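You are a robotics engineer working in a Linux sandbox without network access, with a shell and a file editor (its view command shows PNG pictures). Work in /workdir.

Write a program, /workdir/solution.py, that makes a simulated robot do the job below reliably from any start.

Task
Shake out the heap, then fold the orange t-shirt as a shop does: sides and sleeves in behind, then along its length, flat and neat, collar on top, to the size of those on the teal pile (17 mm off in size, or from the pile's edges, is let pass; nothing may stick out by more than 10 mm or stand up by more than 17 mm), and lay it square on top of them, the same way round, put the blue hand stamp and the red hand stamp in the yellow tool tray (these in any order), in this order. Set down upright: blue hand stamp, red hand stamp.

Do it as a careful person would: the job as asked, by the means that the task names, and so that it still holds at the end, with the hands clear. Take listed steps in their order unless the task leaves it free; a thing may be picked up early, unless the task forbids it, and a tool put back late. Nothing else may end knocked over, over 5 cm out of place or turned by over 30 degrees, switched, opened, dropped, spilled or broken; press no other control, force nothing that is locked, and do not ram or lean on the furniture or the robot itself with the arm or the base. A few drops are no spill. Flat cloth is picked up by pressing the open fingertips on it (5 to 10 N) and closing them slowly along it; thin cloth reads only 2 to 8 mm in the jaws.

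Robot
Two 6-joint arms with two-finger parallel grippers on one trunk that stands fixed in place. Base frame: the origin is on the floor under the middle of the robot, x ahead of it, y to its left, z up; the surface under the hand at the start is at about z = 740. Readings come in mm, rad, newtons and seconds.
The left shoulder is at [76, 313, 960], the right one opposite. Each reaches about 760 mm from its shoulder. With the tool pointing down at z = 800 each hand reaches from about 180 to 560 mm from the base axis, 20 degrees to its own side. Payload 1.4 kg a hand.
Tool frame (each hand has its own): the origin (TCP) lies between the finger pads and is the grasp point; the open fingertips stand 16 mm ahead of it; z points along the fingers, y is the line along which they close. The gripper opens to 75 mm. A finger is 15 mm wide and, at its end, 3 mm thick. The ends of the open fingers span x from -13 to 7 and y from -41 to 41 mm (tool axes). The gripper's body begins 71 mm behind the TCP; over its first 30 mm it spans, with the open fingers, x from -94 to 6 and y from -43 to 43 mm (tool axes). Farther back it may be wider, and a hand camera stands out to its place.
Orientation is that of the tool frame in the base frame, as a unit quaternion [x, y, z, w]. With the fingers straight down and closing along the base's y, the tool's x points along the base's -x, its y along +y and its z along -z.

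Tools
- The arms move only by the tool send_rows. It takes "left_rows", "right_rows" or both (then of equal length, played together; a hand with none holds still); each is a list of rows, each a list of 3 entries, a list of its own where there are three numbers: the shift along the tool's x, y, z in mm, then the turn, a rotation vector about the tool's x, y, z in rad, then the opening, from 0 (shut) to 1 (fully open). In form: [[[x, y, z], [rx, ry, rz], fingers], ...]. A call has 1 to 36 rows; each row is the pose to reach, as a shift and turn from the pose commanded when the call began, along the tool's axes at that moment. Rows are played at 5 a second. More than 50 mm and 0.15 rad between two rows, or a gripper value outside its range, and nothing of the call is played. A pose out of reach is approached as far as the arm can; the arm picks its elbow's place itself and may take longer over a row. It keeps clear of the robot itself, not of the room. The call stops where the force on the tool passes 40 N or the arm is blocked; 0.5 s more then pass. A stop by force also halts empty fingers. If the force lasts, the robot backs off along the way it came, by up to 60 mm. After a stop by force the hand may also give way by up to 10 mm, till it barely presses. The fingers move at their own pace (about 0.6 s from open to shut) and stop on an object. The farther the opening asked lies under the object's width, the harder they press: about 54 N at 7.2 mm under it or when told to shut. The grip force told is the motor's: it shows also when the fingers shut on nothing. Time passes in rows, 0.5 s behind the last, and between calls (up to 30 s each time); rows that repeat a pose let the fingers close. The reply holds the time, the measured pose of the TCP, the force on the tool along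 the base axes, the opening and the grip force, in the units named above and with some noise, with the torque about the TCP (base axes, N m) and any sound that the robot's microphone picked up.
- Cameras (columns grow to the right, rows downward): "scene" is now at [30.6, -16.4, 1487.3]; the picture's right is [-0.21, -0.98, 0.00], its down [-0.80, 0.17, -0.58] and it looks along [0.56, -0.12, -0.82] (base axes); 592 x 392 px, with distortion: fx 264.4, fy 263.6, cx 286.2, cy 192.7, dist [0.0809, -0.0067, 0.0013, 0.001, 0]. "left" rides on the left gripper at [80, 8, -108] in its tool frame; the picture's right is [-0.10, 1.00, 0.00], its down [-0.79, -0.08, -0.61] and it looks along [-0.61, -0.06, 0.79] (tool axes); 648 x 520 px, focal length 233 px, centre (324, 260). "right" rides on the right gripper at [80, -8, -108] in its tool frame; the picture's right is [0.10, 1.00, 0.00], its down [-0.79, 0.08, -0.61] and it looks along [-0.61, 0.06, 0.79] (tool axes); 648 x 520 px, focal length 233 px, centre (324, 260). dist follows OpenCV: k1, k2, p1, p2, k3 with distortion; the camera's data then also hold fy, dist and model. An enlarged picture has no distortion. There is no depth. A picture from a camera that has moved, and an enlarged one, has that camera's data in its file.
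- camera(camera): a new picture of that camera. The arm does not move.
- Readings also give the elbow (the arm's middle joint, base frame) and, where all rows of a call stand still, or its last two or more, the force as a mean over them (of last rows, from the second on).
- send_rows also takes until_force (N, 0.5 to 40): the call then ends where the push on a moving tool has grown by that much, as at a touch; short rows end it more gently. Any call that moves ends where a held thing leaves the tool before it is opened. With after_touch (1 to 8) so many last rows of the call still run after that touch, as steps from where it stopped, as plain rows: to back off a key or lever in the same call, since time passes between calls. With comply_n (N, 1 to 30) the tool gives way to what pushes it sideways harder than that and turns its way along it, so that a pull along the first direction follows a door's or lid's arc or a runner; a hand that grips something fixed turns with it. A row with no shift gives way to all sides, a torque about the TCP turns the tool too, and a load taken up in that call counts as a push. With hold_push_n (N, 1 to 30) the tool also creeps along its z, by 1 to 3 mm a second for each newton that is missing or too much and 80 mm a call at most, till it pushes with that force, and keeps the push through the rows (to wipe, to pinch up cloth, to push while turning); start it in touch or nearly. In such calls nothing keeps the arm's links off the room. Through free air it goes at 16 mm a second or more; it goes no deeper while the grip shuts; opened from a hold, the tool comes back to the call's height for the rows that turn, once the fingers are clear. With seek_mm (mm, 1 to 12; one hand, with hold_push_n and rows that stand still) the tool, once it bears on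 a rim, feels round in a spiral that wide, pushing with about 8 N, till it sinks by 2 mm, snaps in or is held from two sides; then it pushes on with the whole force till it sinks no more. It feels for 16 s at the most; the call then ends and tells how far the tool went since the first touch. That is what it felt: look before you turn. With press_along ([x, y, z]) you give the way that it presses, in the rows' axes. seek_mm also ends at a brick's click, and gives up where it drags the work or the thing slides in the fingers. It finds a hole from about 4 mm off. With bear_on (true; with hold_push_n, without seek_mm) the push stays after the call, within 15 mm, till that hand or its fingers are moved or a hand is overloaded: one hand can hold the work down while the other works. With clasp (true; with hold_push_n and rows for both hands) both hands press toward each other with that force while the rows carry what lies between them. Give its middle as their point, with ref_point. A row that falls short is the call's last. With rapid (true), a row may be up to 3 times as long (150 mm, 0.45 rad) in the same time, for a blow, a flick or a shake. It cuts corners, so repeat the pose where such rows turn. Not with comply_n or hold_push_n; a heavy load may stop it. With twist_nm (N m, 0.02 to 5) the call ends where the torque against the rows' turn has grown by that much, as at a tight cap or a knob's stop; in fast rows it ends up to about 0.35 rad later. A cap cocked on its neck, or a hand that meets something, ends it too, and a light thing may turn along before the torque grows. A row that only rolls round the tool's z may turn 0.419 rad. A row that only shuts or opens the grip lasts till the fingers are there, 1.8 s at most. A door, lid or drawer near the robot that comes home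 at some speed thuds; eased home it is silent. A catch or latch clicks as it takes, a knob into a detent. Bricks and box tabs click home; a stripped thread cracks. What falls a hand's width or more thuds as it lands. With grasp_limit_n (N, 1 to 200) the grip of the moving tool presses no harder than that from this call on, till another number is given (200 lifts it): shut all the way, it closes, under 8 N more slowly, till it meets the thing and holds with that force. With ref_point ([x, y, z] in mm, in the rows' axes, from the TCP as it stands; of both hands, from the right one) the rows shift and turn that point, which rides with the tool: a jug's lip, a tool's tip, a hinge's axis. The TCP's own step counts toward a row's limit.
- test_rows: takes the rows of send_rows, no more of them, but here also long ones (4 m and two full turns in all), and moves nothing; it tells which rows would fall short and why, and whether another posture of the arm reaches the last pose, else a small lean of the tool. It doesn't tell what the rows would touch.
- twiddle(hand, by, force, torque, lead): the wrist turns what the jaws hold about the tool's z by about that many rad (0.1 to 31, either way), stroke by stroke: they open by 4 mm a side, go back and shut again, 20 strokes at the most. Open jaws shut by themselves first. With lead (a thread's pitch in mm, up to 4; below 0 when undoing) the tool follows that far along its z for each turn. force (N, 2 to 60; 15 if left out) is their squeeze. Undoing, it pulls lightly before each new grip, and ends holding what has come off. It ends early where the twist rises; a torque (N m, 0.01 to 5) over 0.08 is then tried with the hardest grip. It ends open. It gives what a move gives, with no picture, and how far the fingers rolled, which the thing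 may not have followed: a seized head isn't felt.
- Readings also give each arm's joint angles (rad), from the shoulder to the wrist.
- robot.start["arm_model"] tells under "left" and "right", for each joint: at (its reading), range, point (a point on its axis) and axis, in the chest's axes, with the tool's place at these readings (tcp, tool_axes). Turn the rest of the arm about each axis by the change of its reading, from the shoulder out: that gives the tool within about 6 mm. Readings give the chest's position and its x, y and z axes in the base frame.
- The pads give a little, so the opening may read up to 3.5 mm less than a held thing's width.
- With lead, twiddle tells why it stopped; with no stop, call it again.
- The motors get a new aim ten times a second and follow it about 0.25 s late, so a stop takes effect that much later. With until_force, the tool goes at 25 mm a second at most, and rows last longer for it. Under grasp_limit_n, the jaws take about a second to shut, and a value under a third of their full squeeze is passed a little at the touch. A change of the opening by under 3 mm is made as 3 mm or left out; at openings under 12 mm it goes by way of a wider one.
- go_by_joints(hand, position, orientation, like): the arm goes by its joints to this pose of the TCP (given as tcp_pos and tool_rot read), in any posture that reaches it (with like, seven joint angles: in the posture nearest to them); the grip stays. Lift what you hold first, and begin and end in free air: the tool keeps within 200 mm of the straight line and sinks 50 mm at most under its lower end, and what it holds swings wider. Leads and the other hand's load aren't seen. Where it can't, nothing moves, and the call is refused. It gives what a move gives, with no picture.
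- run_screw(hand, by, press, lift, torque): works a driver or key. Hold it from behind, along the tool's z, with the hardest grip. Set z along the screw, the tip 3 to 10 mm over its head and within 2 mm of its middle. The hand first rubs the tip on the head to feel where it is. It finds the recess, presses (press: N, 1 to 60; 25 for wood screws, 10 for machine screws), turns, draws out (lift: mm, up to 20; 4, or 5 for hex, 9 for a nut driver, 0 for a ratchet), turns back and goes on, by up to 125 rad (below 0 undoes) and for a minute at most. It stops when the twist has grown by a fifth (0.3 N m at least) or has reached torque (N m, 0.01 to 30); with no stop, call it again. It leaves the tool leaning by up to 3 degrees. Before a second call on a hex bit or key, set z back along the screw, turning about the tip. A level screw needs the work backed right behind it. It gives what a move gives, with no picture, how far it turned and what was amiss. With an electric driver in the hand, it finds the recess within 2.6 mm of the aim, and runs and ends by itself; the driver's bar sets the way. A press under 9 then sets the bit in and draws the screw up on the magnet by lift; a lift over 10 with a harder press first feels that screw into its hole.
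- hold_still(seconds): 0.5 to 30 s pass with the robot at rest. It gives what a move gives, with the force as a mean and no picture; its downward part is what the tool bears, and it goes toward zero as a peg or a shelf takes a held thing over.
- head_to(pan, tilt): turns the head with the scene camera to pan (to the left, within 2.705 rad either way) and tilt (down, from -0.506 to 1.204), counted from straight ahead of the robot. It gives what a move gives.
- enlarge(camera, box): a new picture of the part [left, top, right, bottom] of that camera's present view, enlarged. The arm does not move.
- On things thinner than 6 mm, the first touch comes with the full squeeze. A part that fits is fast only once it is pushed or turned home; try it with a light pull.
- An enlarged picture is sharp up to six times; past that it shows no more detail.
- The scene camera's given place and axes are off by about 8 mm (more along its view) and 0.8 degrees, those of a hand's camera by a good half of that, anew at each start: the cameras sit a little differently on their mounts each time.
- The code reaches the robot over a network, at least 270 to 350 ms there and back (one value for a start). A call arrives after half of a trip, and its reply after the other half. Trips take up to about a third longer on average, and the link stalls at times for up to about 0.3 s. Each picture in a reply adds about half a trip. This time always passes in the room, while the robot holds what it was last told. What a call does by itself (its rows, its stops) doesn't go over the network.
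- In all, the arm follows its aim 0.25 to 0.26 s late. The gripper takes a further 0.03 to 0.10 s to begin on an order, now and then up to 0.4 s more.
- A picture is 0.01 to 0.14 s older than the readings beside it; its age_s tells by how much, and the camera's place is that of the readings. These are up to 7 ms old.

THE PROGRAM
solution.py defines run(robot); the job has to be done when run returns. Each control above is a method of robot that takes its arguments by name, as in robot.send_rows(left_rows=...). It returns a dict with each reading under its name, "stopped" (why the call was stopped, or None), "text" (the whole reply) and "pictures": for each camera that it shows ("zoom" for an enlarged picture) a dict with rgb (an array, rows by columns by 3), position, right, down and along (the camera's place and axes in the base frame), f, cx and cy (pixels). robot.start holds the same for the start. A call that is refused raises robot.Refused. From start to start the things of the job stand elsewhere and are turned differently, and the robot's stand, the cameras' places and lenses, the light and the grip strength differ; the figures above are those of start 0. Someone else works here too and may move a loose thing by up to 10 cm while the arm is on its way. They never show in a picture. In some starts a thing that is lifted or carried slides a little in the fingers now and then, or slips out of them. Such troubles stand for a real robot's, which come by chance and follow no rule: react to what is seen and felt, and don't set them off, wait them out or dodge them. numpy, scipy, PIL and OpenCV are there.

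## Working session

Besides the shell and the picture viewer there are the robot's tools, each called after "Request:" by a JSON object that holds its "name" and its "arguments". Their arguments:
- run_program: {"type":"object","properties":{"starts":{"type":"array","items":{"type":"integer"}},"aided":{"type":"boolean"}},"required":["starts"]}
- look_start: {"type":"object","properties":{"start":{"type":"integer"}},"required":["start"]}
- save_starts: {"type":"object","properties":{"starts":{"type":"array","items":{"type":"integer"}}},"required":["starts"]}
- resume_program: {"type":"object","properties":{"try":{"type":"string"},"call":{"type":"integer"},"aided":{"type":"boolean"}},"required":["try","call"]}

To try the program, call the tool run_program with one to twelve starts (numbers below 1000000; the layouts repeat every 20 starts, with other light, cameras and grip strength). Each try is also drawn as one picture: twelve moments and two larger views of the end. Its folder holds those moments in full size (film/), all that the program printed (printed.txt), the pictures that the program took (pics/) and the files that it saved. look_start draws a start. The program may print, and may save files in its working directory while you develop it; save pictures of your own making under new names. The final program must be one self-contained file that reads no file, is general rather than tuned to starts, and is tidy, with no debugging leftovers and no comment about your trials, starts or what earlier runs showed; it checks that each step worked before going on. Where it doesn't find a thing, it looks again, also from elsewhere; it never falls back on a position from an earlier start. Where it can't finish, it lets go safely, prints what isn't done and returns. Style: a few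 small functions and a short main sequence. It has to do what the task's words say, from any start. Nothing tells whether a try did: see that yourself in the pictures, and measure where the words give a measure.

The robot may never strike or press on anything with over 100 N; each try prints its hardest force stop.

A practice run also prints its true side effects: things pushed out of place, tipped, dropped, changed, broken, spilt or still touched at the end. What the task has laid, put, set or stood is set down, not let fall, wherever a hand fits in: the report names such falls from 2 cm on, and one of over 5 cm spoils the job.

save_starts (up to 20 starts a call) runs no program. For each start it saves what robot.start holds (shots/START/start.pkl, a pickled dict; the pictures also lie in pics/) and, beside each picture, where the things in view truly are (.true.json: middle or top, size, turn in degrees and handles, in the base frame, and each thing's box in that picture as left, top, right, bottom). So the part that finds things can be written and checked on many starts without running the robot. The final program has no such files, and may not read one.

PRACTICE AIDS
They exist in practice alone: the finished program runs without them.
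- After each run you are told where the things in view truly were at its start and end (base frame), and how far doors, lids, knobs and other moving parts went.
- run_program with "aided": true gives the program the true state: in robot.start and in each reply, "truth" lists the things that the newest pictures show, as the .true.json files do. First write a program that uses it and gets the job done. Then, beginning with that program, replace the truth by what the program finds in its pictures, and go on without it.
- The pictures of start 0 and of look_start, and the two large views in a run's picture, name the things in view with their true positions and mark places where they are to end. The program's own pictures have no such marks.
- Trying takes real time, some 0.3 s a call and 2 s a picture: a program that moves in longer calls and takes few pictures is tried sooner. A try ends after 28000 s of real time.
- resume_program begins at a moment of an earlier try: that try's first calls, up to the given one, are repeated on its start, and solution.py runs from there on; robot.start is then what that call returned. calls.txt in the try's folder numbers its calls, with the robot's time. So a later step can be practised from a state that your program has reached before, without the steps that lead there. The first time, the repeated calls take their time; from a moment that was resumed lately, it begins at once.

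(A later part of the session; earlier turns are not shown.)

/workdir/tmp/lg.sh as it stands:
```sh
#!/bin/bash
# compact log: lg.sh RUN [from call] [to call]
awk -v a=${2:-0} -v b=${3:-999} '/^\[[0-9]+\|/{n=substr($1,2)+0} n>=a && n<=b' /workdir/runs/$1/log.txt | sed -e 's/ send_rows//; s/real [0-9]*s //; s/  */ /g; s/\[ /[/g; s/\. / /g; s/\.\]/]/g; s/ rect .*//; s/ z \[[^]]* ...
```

```bash
cd /workdir && bash tmp/lg.sh 047_start13 8 40 380; ls runs/047_start13 | tr '\n' ' '
```

```text
[11|4] t=17.8  | l goal [426 -206 770] err [3.3 -0.4 13 ] F [0.4 -0.7 0.6] gap 38.0 | r goal [226 -314 771] err [2.8 -0.1 2.6] F [0.4 -0.1 0.2] gap 38.0 | register left [3 -36] differ 0.132 offset [0 0 0] hand off spot [0.3 35.6]
[13|5] t=21.4  | l goal [415 -196 720] err [8.5 -10.9 35.9] F [-1.5 2.2 8.6] gap 38.0 | register left [1.5 12 ] differ 0.046 offset [3 -36 11.9] hand off spot [-3.3 -12.8]
[15|6] t=25.3  | l goal [416 -199 720] err [1.9 -9.1 23.4] F [-4.5 3.9 4.3] gap 37.8 | register left [0 7.5] differ 0.091 offset [4.5 -24 11.2] hand off spot [-7.4 -8.9]
[17|7] t=29.3  | l goal [422 -199 720] err [3.5 -8 24 ] F [-3.7 3 4.7] gap 38.0 | register left [-7.5 9 ] differ 0.058 offset [4.5 -19.5 11.2] hand off spot [7.2 -9.3]
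[19|8] t=32.1  | l goal [434 -214 744] err [-1.8 0.9 2 ] F [1.8 -3.6 2.3] gap 0.0 | pinched left miss [-4.2 5.7 0 ] z 746.51 gap 0.00 offset [0 -14.1 11.2] view 0.31 |PRINT Mishap the left hand did not get hold of the cloth
[20|9] t=38.2  | l goal [310 540 965] err [1.2 -2.2 -0.5] F [-1.5 -1.8 -0.7] gap 75.0 | r goal [305 -400 965] err [0.2 1 -0.8] F [0.6 -1 0.2] gap 75.0 | hem score 0.000 None None | truth [[320,-331,741],[311,-259,741],[410,-198,741],[239,-307,741]] neck [338.0,-168.0,745.0] open 0.20 top 851.00
[22|10] t=45.2  | l goal [420 -201 770] err [2 0.8 7.4] F [-1.5 1.7 0.7] gap 38.0 | r goal [226 -314 771] err [1.6 -0.3 4.6] F [-0.1 1 0.5] gap 38.0 | register left [12 -27] differ 0.040 offset [0 -14.1 0 ] hand off spot [-10 27.8]
[24|11] t=48.5  | l goal [411 -192 721] err [8.2 -5.3 35.7] F [-2 3.2 9.5] gap 37.8 | register left [-9 21] differ 0.062 offset [12 -41.1 12.2] hand off spot [8.3 -17.6]
[26|12] t=52.2  | l goal [414 -200 721] err [6.2 -5.9 22.9] F [-1.9 3.4 4.6] gap 38.0 | register left [-1.5 -3 ] differ 0.088 offset [3 -20.1 11.5] hand off spot [1.6 -2 ]
[28|13] t=55.1  | l goal [422 -207 744] err [-1.8 -1.7 5.8] F [-3.1 5.5 0.9] gap 0.0 | pinched left miss [-1 3.2 0 ] z 749.97 gap 0.00 offset [2.1 -21.9 11.5] view 0.34 |PRINT Mishap the left hand did not get hold of the cloth
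[29|14] t=61.4  | l goal [310 540 965] err [0.1 0.9 0.3] F [-1.8 -1.8 -1.6] gap 75.0 | r goal [305 -400 965] err [-2.3 1.7 -3.2] F [0.2 -0.4 -1.4] gap 75.0 | hem score 0.000 None None | truth [[320,-331,741],[311,-259,741],[409,-197,742],[239,-307,741]] neck [338.0,-168.0,745.0] open 0.20 top 851.00
[31|15] t=68.2  | l goal [420 -201 770] err [1.1 2 5.5] F [-3.8 5.4 1.4] gap 38.0 | r goal [226 -314 771] err [2.8 -1 3.9] F [0.1 -1 1.7] gap 38.0 | register left [10.5 -18 ] differ 0.039 offset [2.1 -21.9 0 ] hand off spot [-9.4 20 ]
[33|16] t=71.6  | l goal [412 -193 721] err [11.1 -7.8 36.2] F [-1.3 3 8.4] gap 37.8 | register left [-10.5 21 ] differ 0.056 offset [12.6 -39.9 12.7] hand off spot [13.6 -21.2]
[35|17] t=75.3  | l goal [412 -198 721] err [6.5 -6.1 22.3] F [0.4 0.8 6 ] gap 38.0 | register left [1.5 -3 ] differ 0.094 offset [2.1 -18.9 11.6] hand off spot [-2.7 -0.7]
[37|18] t=78.7  | l goal [418 -206 744] err [-2.2 -1.4 1.5] F [2.1 -3.8 2.3] gap 0.0 | pinched left miss [2.1 1.9 0 ] z 745.63 gap 0.00 offset [3 -20.7 11.6] view 0.34 |PRINT Mishap the left hand did not get hold of the cloth
[38|19] t=84.9  | l goal [310 540 965] err [-1.3 -3.1 1.7] F [-1.7 -1.9 -1.7] gap 75.0 | r goal [305 -400 965] err [-1.3 0.4 -2.6] F [1.2 -0.9 1 ] gap 75.0
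[39|20] t=87.0  | l goal [310 540 965] err [1.4 0.1 4.4] F [1.8 0.5 1.6] gap 75.0 | r goal [305 -400 965] err [1.5 -1 2.3] F [2.8 -0.5 1.9] gap 75.0 |Traceback (most recent call last): | File "solution.py",line 1005,in run | try: _run(_Logged(robot)) | ~~~~^^^^^^^^^^^^^^^^ | File "solution.py",line 939,in experiment | fold_sleeve(rig,frame,hand) | ^^^^^ |UnboundLocalError: cann
009_pile.png 010_heap.png 012_regl.png 014_regl.png 016_regl.png 018_regl.png 021_heap.png 023_regl.png 025_regl.png 027_regl.png 030_heap.png 032_regl.png 034_regl.png 036_regl.png calls.txt film film.png log.pkl log.txt pics printed.txt rig.pkl solution.py 
```

```bash
cd /workdir && for s in 6 12 9 19 18 38 7; do echo -n "$s: "; ls runs/047_start$s | grep -E 'png' | grep -v reg | tr '\n' ' '; echo; done; cat tmp/sheet.py
```

```text
6: 009_pile.png 010_heap.png 023_heap.png 041_front.png 044_turn.png 060_front.png 063_hem.png 079_front.png 081_flat.png 085_flat.png 089_flat.png 093_flat.png 097_hem.png 111_front.png 113_flat.png 117_flat.png 121_flat.png 125_flat.png film.png 
12: 009_pile.png 010_heap.png 017_heap.png 035_front.png 038_turn.png 041_hem.png 057_front.png 059_flat.png 063_flat.png 067_flat.png 071_flat.png film.png 
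9: 009_pile.png 010_heap.png 030_front.png 033_hem.png 047_front.png 049_flat.png 053_flat.png 057_flat.png 061_flat.png 063_sleeve.png 071_sleeve.png 078_z_strip.png 080_strip.png film.png 
19: 009_pile.png 010_heap.png 028_front.png 031_hem.png 045_front.png 047_flat.png 051_flat.png 055_flat.png 059_flat.png 061_sleeve.png 069_sleeve.png 078_z_strip.png 080_strip.png 087_held.png 087_z_held.png 089_z_over.png 091_z_pack.png 093_pile.png 094_pack.png film.png 
18: 009_pile.png 010_heap.png 019_heap.png 039_front.png 042_hem.png 056_front.png 058_flat.png 060_sleeve.png 068_sleeve.png 075_z_strip.png film.png 
38: 009_pile.png 010_heap.png 028_front.png 031_hem.png 045_front.png 047_flat.png 049_sleeve.png 057_sleeve.png 064_z_strip.png 066_strip.png film.png 
7: 009_pile.png 010_heap.png 028_front.png 031_hem.png 047_front.png 049_flat.png 051_sleeve.png 059_sleeve.png 066_z_strip.png 068_strip.png film.png 
import sys, cv2, numpy as np, glob
def sheet(files,out,cols=3,w=592,labels=None):
    ims=[]
    for i,f in enumerate(files):
        im=cv2.imread(f) if isinstance(f,str) else f
        im=cv2.resize(im,(w,int(im.shape[0]*w/im.shape[1])),interpolation=cv2.INTER_AREA if im.shape[1]>w else cv2.INTER_CUBIC)
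        lab=labels[i] if labels else (f.replace('runs/','').replace('/pics','').replace('.png','') if isinstance(f,str) else str(i))
        cv2.putText(im,lab,(4,14),0,0.45,(0,0,0),3); cv2.putText(im,lab,(4,14),0,0.45,(0,255,255),1)
        ims.append(im)
    rows=[]
    for r in range(0,len(ims),cols):
        row=ims[r:r+cols]; H=max(i.shape[0] for i in row)
        row=[np.vstack([i,np.zeros((H-i.shape[0],w,3),np.uint8)]) for i in row]
        row+=[np.zeros((H,w,3),np.uint8)]*(cols-len(row))
        rows.append(np.hstack(row))
    cv2.imwrite(out,np.vstack(rows))
if __name__=='__main__':
    sheet(sys.argv[3:],'tmp/s.png',int(sys.argv[1]),int(sys.argv[2]))
```

```bash
cd /workdir/runs && python3 ../tmp/sheet.py 5 380 047_start6/{063_hem,081_flat,097_hem,113_flat}.png 047_start12/{041_hem,059_flat}.png 047_start9/{033_hem,049_flat,061_flat,080_strip}.png 047_start19/{031_hem,047_flat,059_flat,080_strip,094_pack}.png >/dev/null 2>&1 || (cd /workdir && python3 tmp/sheet.py 5 380 runs/047_start6/{063_hem,081_flat,097_hem,113_flat}.png runs/047_start12/{041_hem,059_flat}.png runs/047_start9/{033_hem,049_flat,061_flat,080_strip}.png runs/047_start19/{031_hem,047_flat,059_flat,080_strip,094_pack}.png)
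```

```text
(no output)
```

```bash
cd /workdir && python3 tmp/sheet.py 5 380 runs/047_start6/{063_hem,081_flat,097_hem,113_flat}.png runs/047_start12/{041_hem,059_flat}.png runs/047_start9/{033_hem,049_flat,061_flat,080_strip}.png runs/047_start19/{031_hem,047_flat,059_flat,080_strip,094_pack}.png
```

```text
(no output)
```

View /workdir/tmp/s.png

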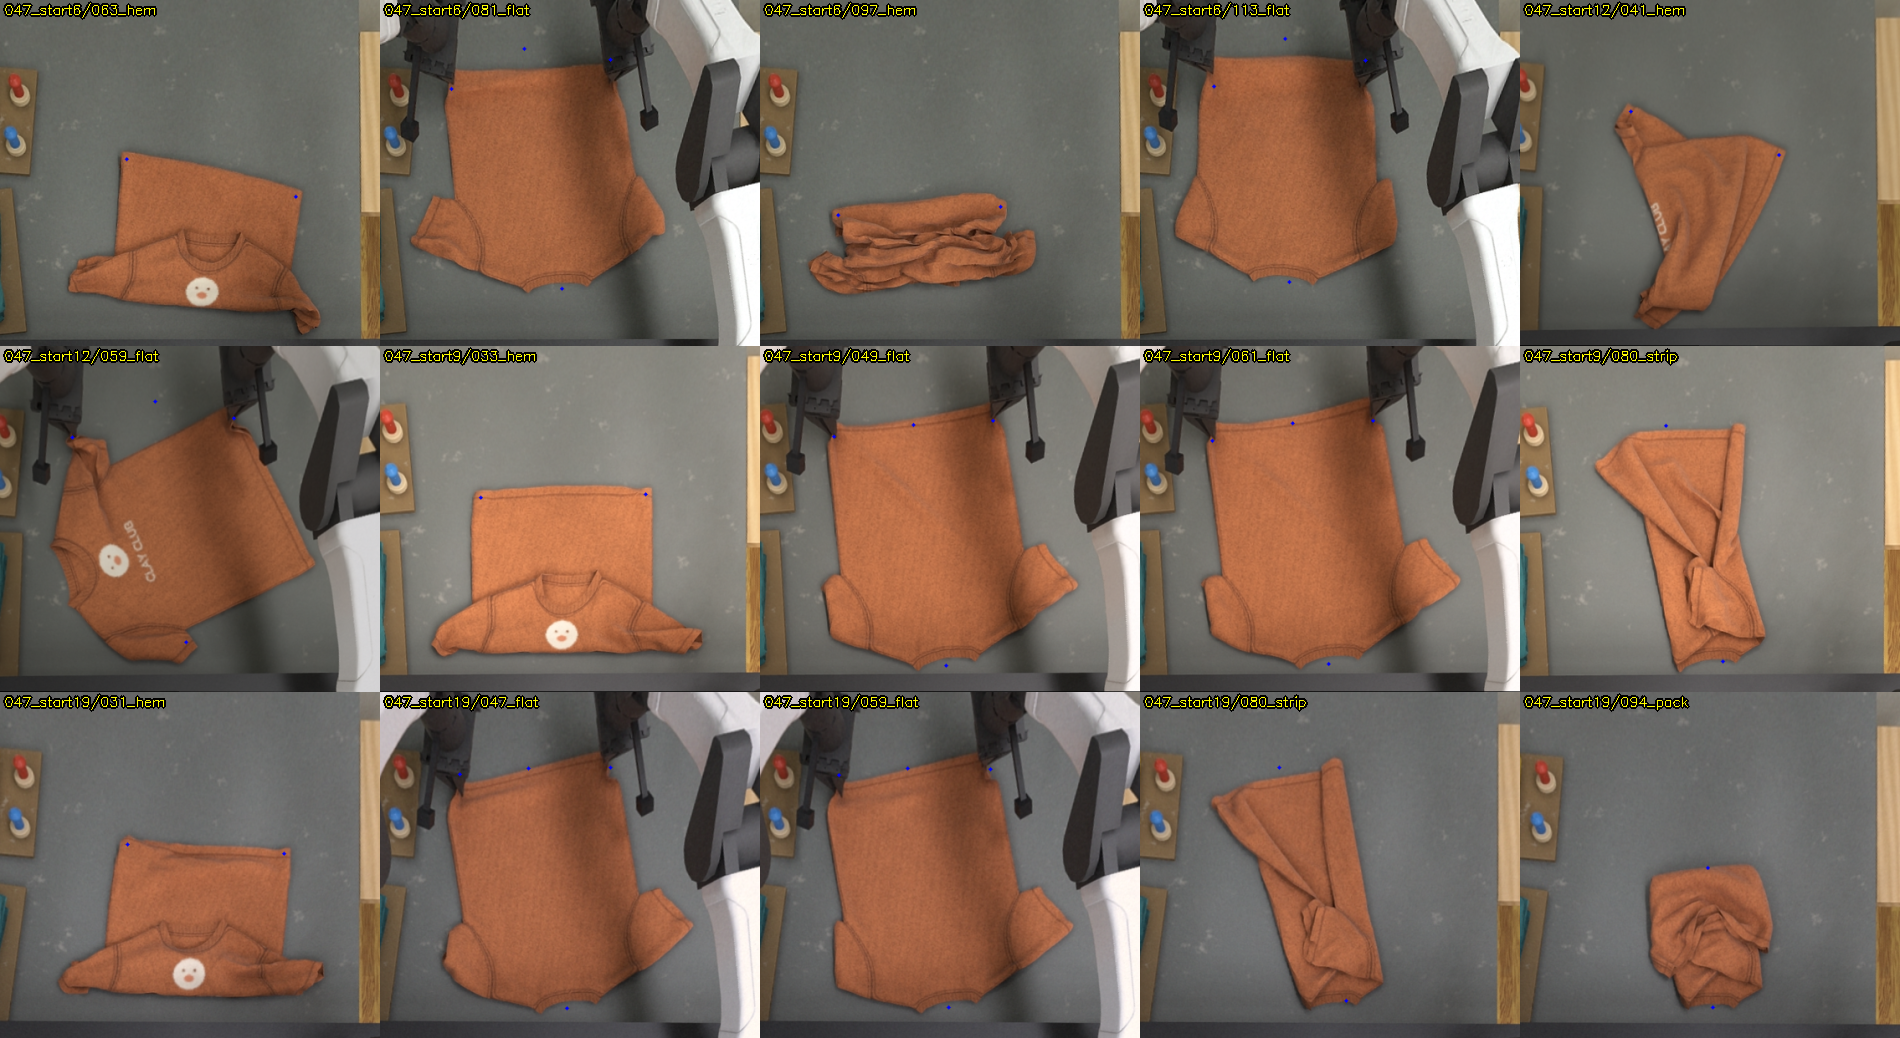

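```bash
cd /workdir && python3 tmp/sheet.py 4 400 runs/047_start18/{058_flat,060_sleeve,068_sleeve,075_z_strip}.png runs/047_start38/{047_flat,049_sleeve,057_sleeve,066_strip}.png runs/047_start7/{049_flat,051_sleeve,059_sleeve,068_strip}.png; for s in 18 38 7 9 19; do grep -E '^ *sleeve' runs/047_start$s/log.txt | tr -s ' ' | tr '\n' '|'; echo; done; grep -A1 -E '^ *strip' runs/047_start{38,7}/log.txt -h -A3 | grep -v truth | cut -c1-200
```

```text
 sleeve left 128.35 215.84 end [ 83. -23.5] 760.40| sleeve right 123.58 235.69 end [87.9 25.4] 757.28|
 sleeve left 118.66 213.10 end [ 86. -25.7] 761.37| sleeve right 114.90 234.39 end [86.4 26.1] 758.74|
 sleeve left 107.78 231.81 end [ 85.7 -22.4] 761.83| sleeve right 93.18 214.42 end [87.3 27.4] 758.18|
 sleeve left 88.44 188.77 end [ 86.6 -26.4] 765.49| sleeve right 110.98 234.53 end [85.8 26.5] 757.14|
 sleeve left 82.88 180.71 end [ 85.7 -24.7] 759.62| sleeve right 106.04 225.19 end [85.5 24.5] 757.03|
      strip [227.2 -79. ] 0.15 
 [[ -92.  -92.  -93.  -91.  -90.  -88.  -86.  -85.  -82.  -80.  -79.  -79.  -82.  -95. -109. -121. -127. -137. -128.  -93.]
 [  99.   96.   94.   91.   90.   87.   85.   84.   83.   81.   80.   79.   77.   91.  110.  125.  136.  138.  109.   88.]]
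[67|39] send_rows real 4s t=146.8 
--
      strip [215.4 -74.6] 0.17 
 [[-80. -81. -81. -83. -83. -83. -82. -84. -86. -88. -88. -88. -89. -89. -89. -91. -91. -90. -91. -90.]
 [ 89.  87.  87.  86.  83.  83.  83.  79.  79.  77.  75.  79.  83.  86.  89.  91.  95.  98. 101. 100.]]
[69|40] send_rows real 4s t=155.6 
```

View /workdir/tmp/s.png

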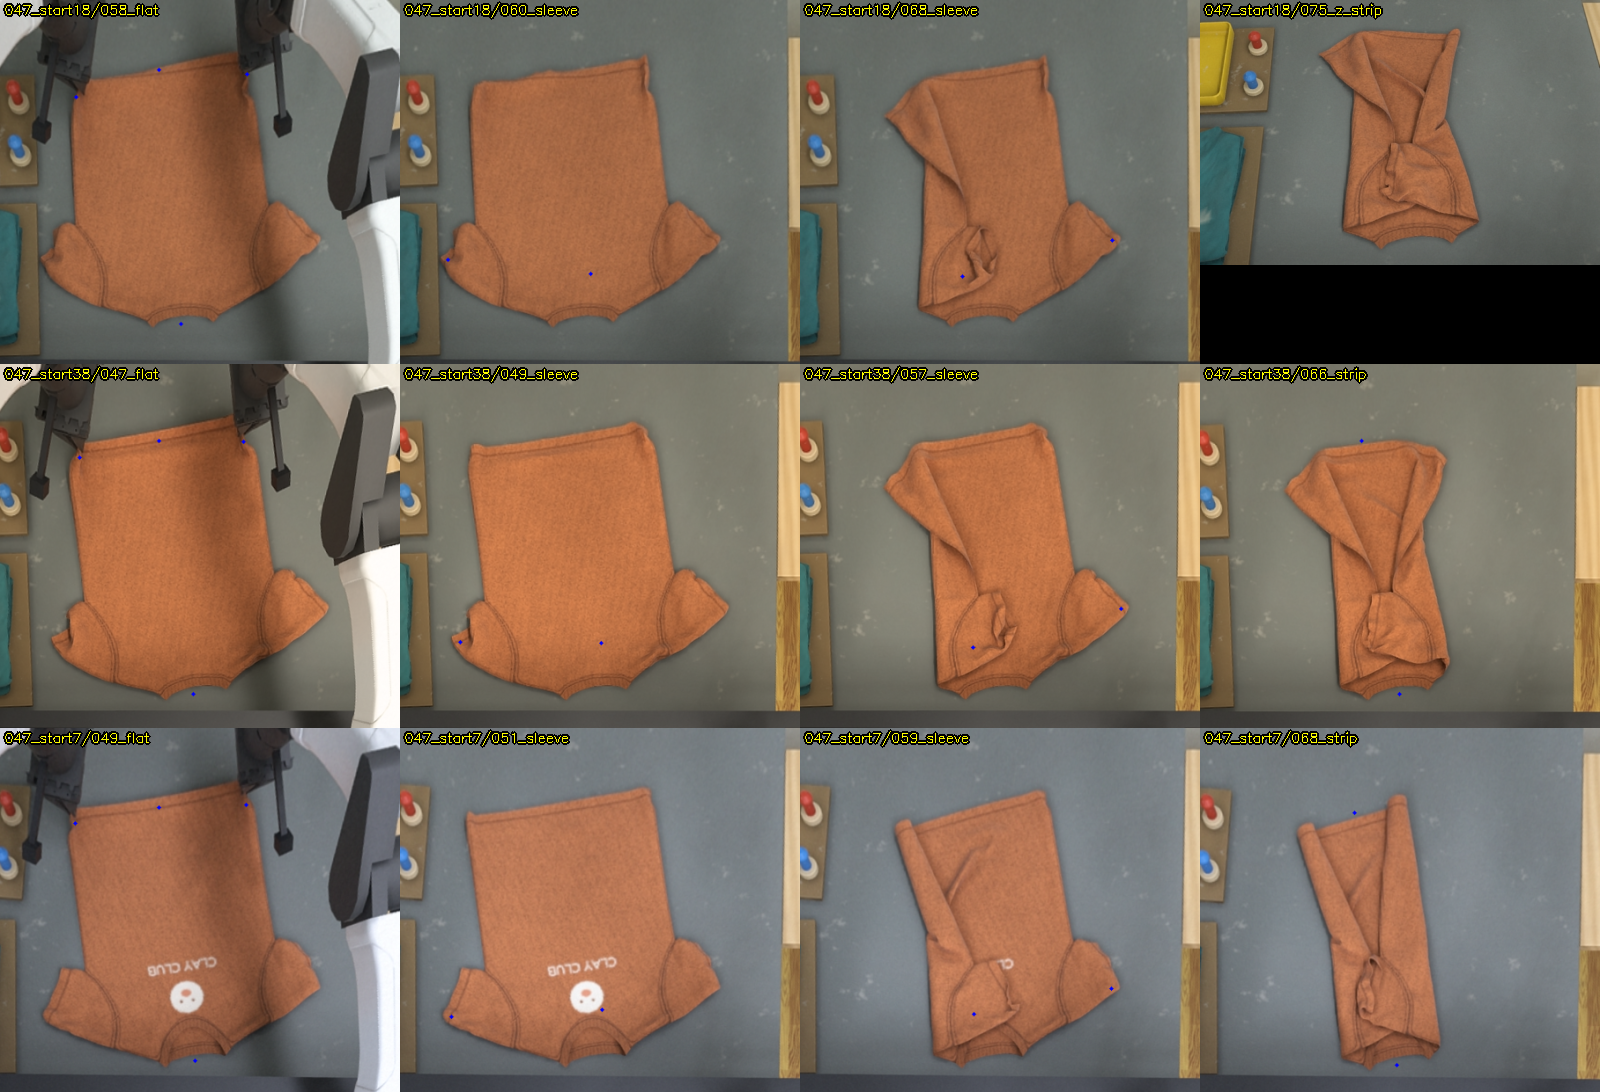

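```bash
cd /workdir && grep -E 'lettering' runs/047_start*/log.txt | tr -s ' ' | sed 's/runs.047_//; s/.log.txt//' | tr '\n' ';'; echo; for d in $(ls -d runs/0[2-4]*_start* | awk -F_ '!s[$1]++'); do echo "$d: $(grep -oE '^def (fold|turn|tuck|take|pleat)[a-z_]*' $d/solution.py | cut -c5- | tr '\n' ' ')"; done | tail -24; python3 tmp/sheet.py 4 400 runs/047_start7/{028_front,031_hem,047_front}.png runs/047_start38/045_front.png
```

```text
start0: lettering 0.239;start0: lettering 0.000;start1: lettering 0.272;start12: lettering 0.000;start12: lettering 0.254;start18: lettering 0.401;start18: lettering 0.000;start19: lettering 0.376;start19: lettering 0.000;start2: lettering 0.225;start2: lettering 0.000;start3: lettering 0.204;start38: lettering 0.400;start38: lettering 0.000;start6: lettering 0.226;start6: lettering 0.370;start6: lettering 0.000;start6: lettering 0.000;start7: lettering 0.364;start7: lettering 0.262;start9: lettering 0.388;start9: lettering 0.000;
runs/024_start18: 
runs/025_start18: 
runs/026_start18: 
runs/027_start18: 
runs/028_start18: fold 
runs/029_start18: fold 
runs/030_start18: fold 
runs/031_start18: fold 
runs/032_start18: fold 
runs/033_start18: fold 
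runs/034_start18: fold 
runs/035_start18: fold 
runs/036_start18: fold 
runs/037_start0: 
runs/038_start1: turn_round take_hem fold_hem_sides fold_sleeve fold_length take_stamp 
runs/039_start0: turn_round take_hem fold_hem_sides fold_sleeve fold_length take_stamp 
runs/040_start0: turn_round take_hem fold_hem_sides take_hem_corners fold_sleeve fold_length take_stamp 
runs/041_start12: turn_round take_hem fold_hem_sides take_hem_corners fold_sleeve fold_length take_stamp 
runs/042_start12: turn_round take_hem fold_hem_sides take_hem_corners fold_sleeve fold_length take_stamp 
runs/043_start15: turn_round take_hem fold_hem_sides take_hem_corners fold_sleeve fold_length take_stamp 
runs/044_start15: turn_round take_hem fold_hem_sides take_hem_corners fold_sleeve fold_length take_stamp 
runs/045_start12: turn_round take_hem fold_sleeve fold_length take_stamp 
runs/046_start12: turn_round take_hem fold_sleeve fold_length take_stamp 
runs/047_start0: turn_round take_hem fold_sleeve take_strip_end fold_length take_stamp 
```

View /workdir/tmp/s.png

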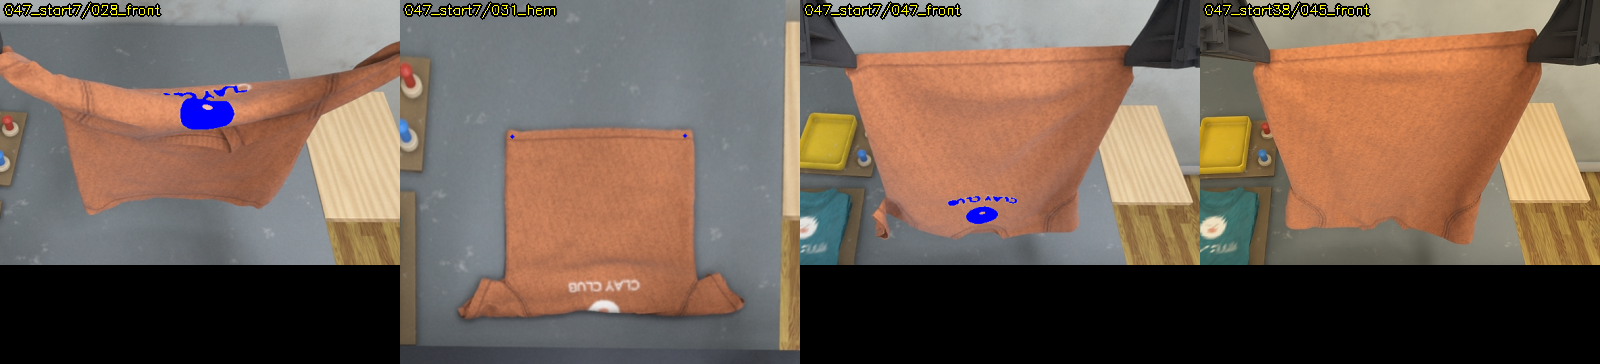

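```bash
cd /workdir && for d in runs/03[7-9]_* runs/04[0-3]_*; do echo "$(basename $d): $(ls $d | grep -E '_(heap|turn|hem|flat|sleeve|strip|pack|land|final|corner[a-z]*)\.png' | sed 's/[0-9]*_//; s/.png//' | tr '\n' ' ')"; done | head -50; sed -n '/^def fold_hem_sides/,/^def fold_sleeve/p' runs/041_start12/solution.py | grep -v '#dbg'
```

```text
037_start0: heap 
037_start1: heap 
037_start10: heap 
037_start12: heap 
037_start15: heap 
037_start4: heap 
037_start5: heap 
037_start9: heap 
038_start1: 
038_start15: 
038_start22: 
038_start27: 
038_start4: 
038_start9: 
039_start0: heap 
039_start1: heap 
039_start12: heap hem flat sleeve sleeve strip 
039_start13: heap 
039_start18: heap 
039_start2: heap 
039_start4: heap 
039_start9: heap turn 
040_start0: heap turn hem flat sleeve sleeve corners strip pack land land land final 
040_start1: heap turn hem flat flat flat sleeve 
040_start12: heap 
040_start13: heap 
040_start18: heap 
040_start2: heap turn hem flat sleeve sleeve strip 
040_start4: heap 
040_start9: heap 
041_start12: heap hem flat sleeve sleeve corners strip 
041_start15: heap 
041_start18: heap 
041_start19: heap hem flat z_hem sleeve sleeve strip 
041_start29: heap hem flat flat flat flat sleeve sleeve corners strip 
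041_start32: heap 
041_start35: heap 
041_start38: heap 
041_start9: heap 
042_start12: sleeve sleeve z_strip strip 
043_start15: 
043_start18: 
043_start32: 
043_start35: 
043_start38: 
043_start39: 
043_start49: 
043_start52: 
043_start55: 
043_start58: 
def fold_hem_sides(rig, frame, end=22):
    """Carries each held hem corner over to near the middle line."""
    for hand, side in SIDE.items():
        u = frame.local(rig.goal(hand)[:2])[0]
        rig.move(*[{hand: Goal(frame.at(u - back, side * v, z))}
                   for back, v, z in ((4, 125, 790), (8, 75, 800), (3, end + 12, 765), (2, end, 752))], REST)
        check_hold(rig, [hand])
        rig.move({hand: Goal(gap=30)}, {hand: Goal(frame.at(u + 4, side * (end - 8), 790)), "rows": 2},
                 {hand: Goal(frame.at(u - 30, side * 20, 880))}, {hand: parked(hand)})


def take_hem_corners(rig, frame):
    view = look(rig)
    spots = {}
    for hand, side in SIDE.items():
        out = side * frame.axes[1]
        corner = farthest(view.edge, frame.at(430, side * 150), unit(out + frame.axes[0]), 70)
        spots[hand] = corner - 10 * out - 11 * frame.axes[0], out
    pinch(rig, view, pinch_poses(spots), 36)


def fold_sleeve(rig, frame, hand):
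```

```bash
cd /workdir && ls runs/041_start19/*.png runs/040_start2/*.png runs/039_start12/*.png | grep -v reg | sed 's/runs.//' | tr '\n' ' '; python3 tmp/sheet.py 5 380 $(ls runs/041_start19/*_{z_hem,sleeve,strip}.png | sort) runs/041_start29/*_strip.png $(ls runs/040_start2/*_{sleeve,strip}.png | sort) $(ls runs/039_start12/*_{sleeve,strip}.png | sort | sed -n '1p;3p')
```

```text
039_start12/009_pile.png 039_start12/010_heap.png 039_start12/037_hem.png 039_start12/061_flat.png 039_start12/066_sleeve.png 039_start12/075_sleeve.png 039_start12/084_strip.png 039_start12/film.png 040_start2/009_pile.png 040_start2/010_heap.png 040_start2/026_front.png 040_start2/029_turn.png 040_start2/045_front.png 040_start2/048_hem.png 040_start2/064_front.png 040_start2/066_flat.png 040_start2/070_hemzoom.png 040_start2/072_sleeve.png 040_start2/081_sleeve.png 040_start2/089_hemzoom.png 040_start2/091_strip.png 040_start2/film.png 041_start19/009_pile.png 041_start19/010_heap.png 041_start19/031_front.png 041_start19/034_hem.png 041_start19/056_front.png 041_start19/058_flat.png 041_start19/059_z_held.png 041_start19/062_z_held.png 041_start19/064_z_hem.png 041_start19/066_sleeve.png 041_start19/075_sleeve.png 041_start19/086_z_end.png 041_start19/088_strip.png 041_start19/film.png 
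```

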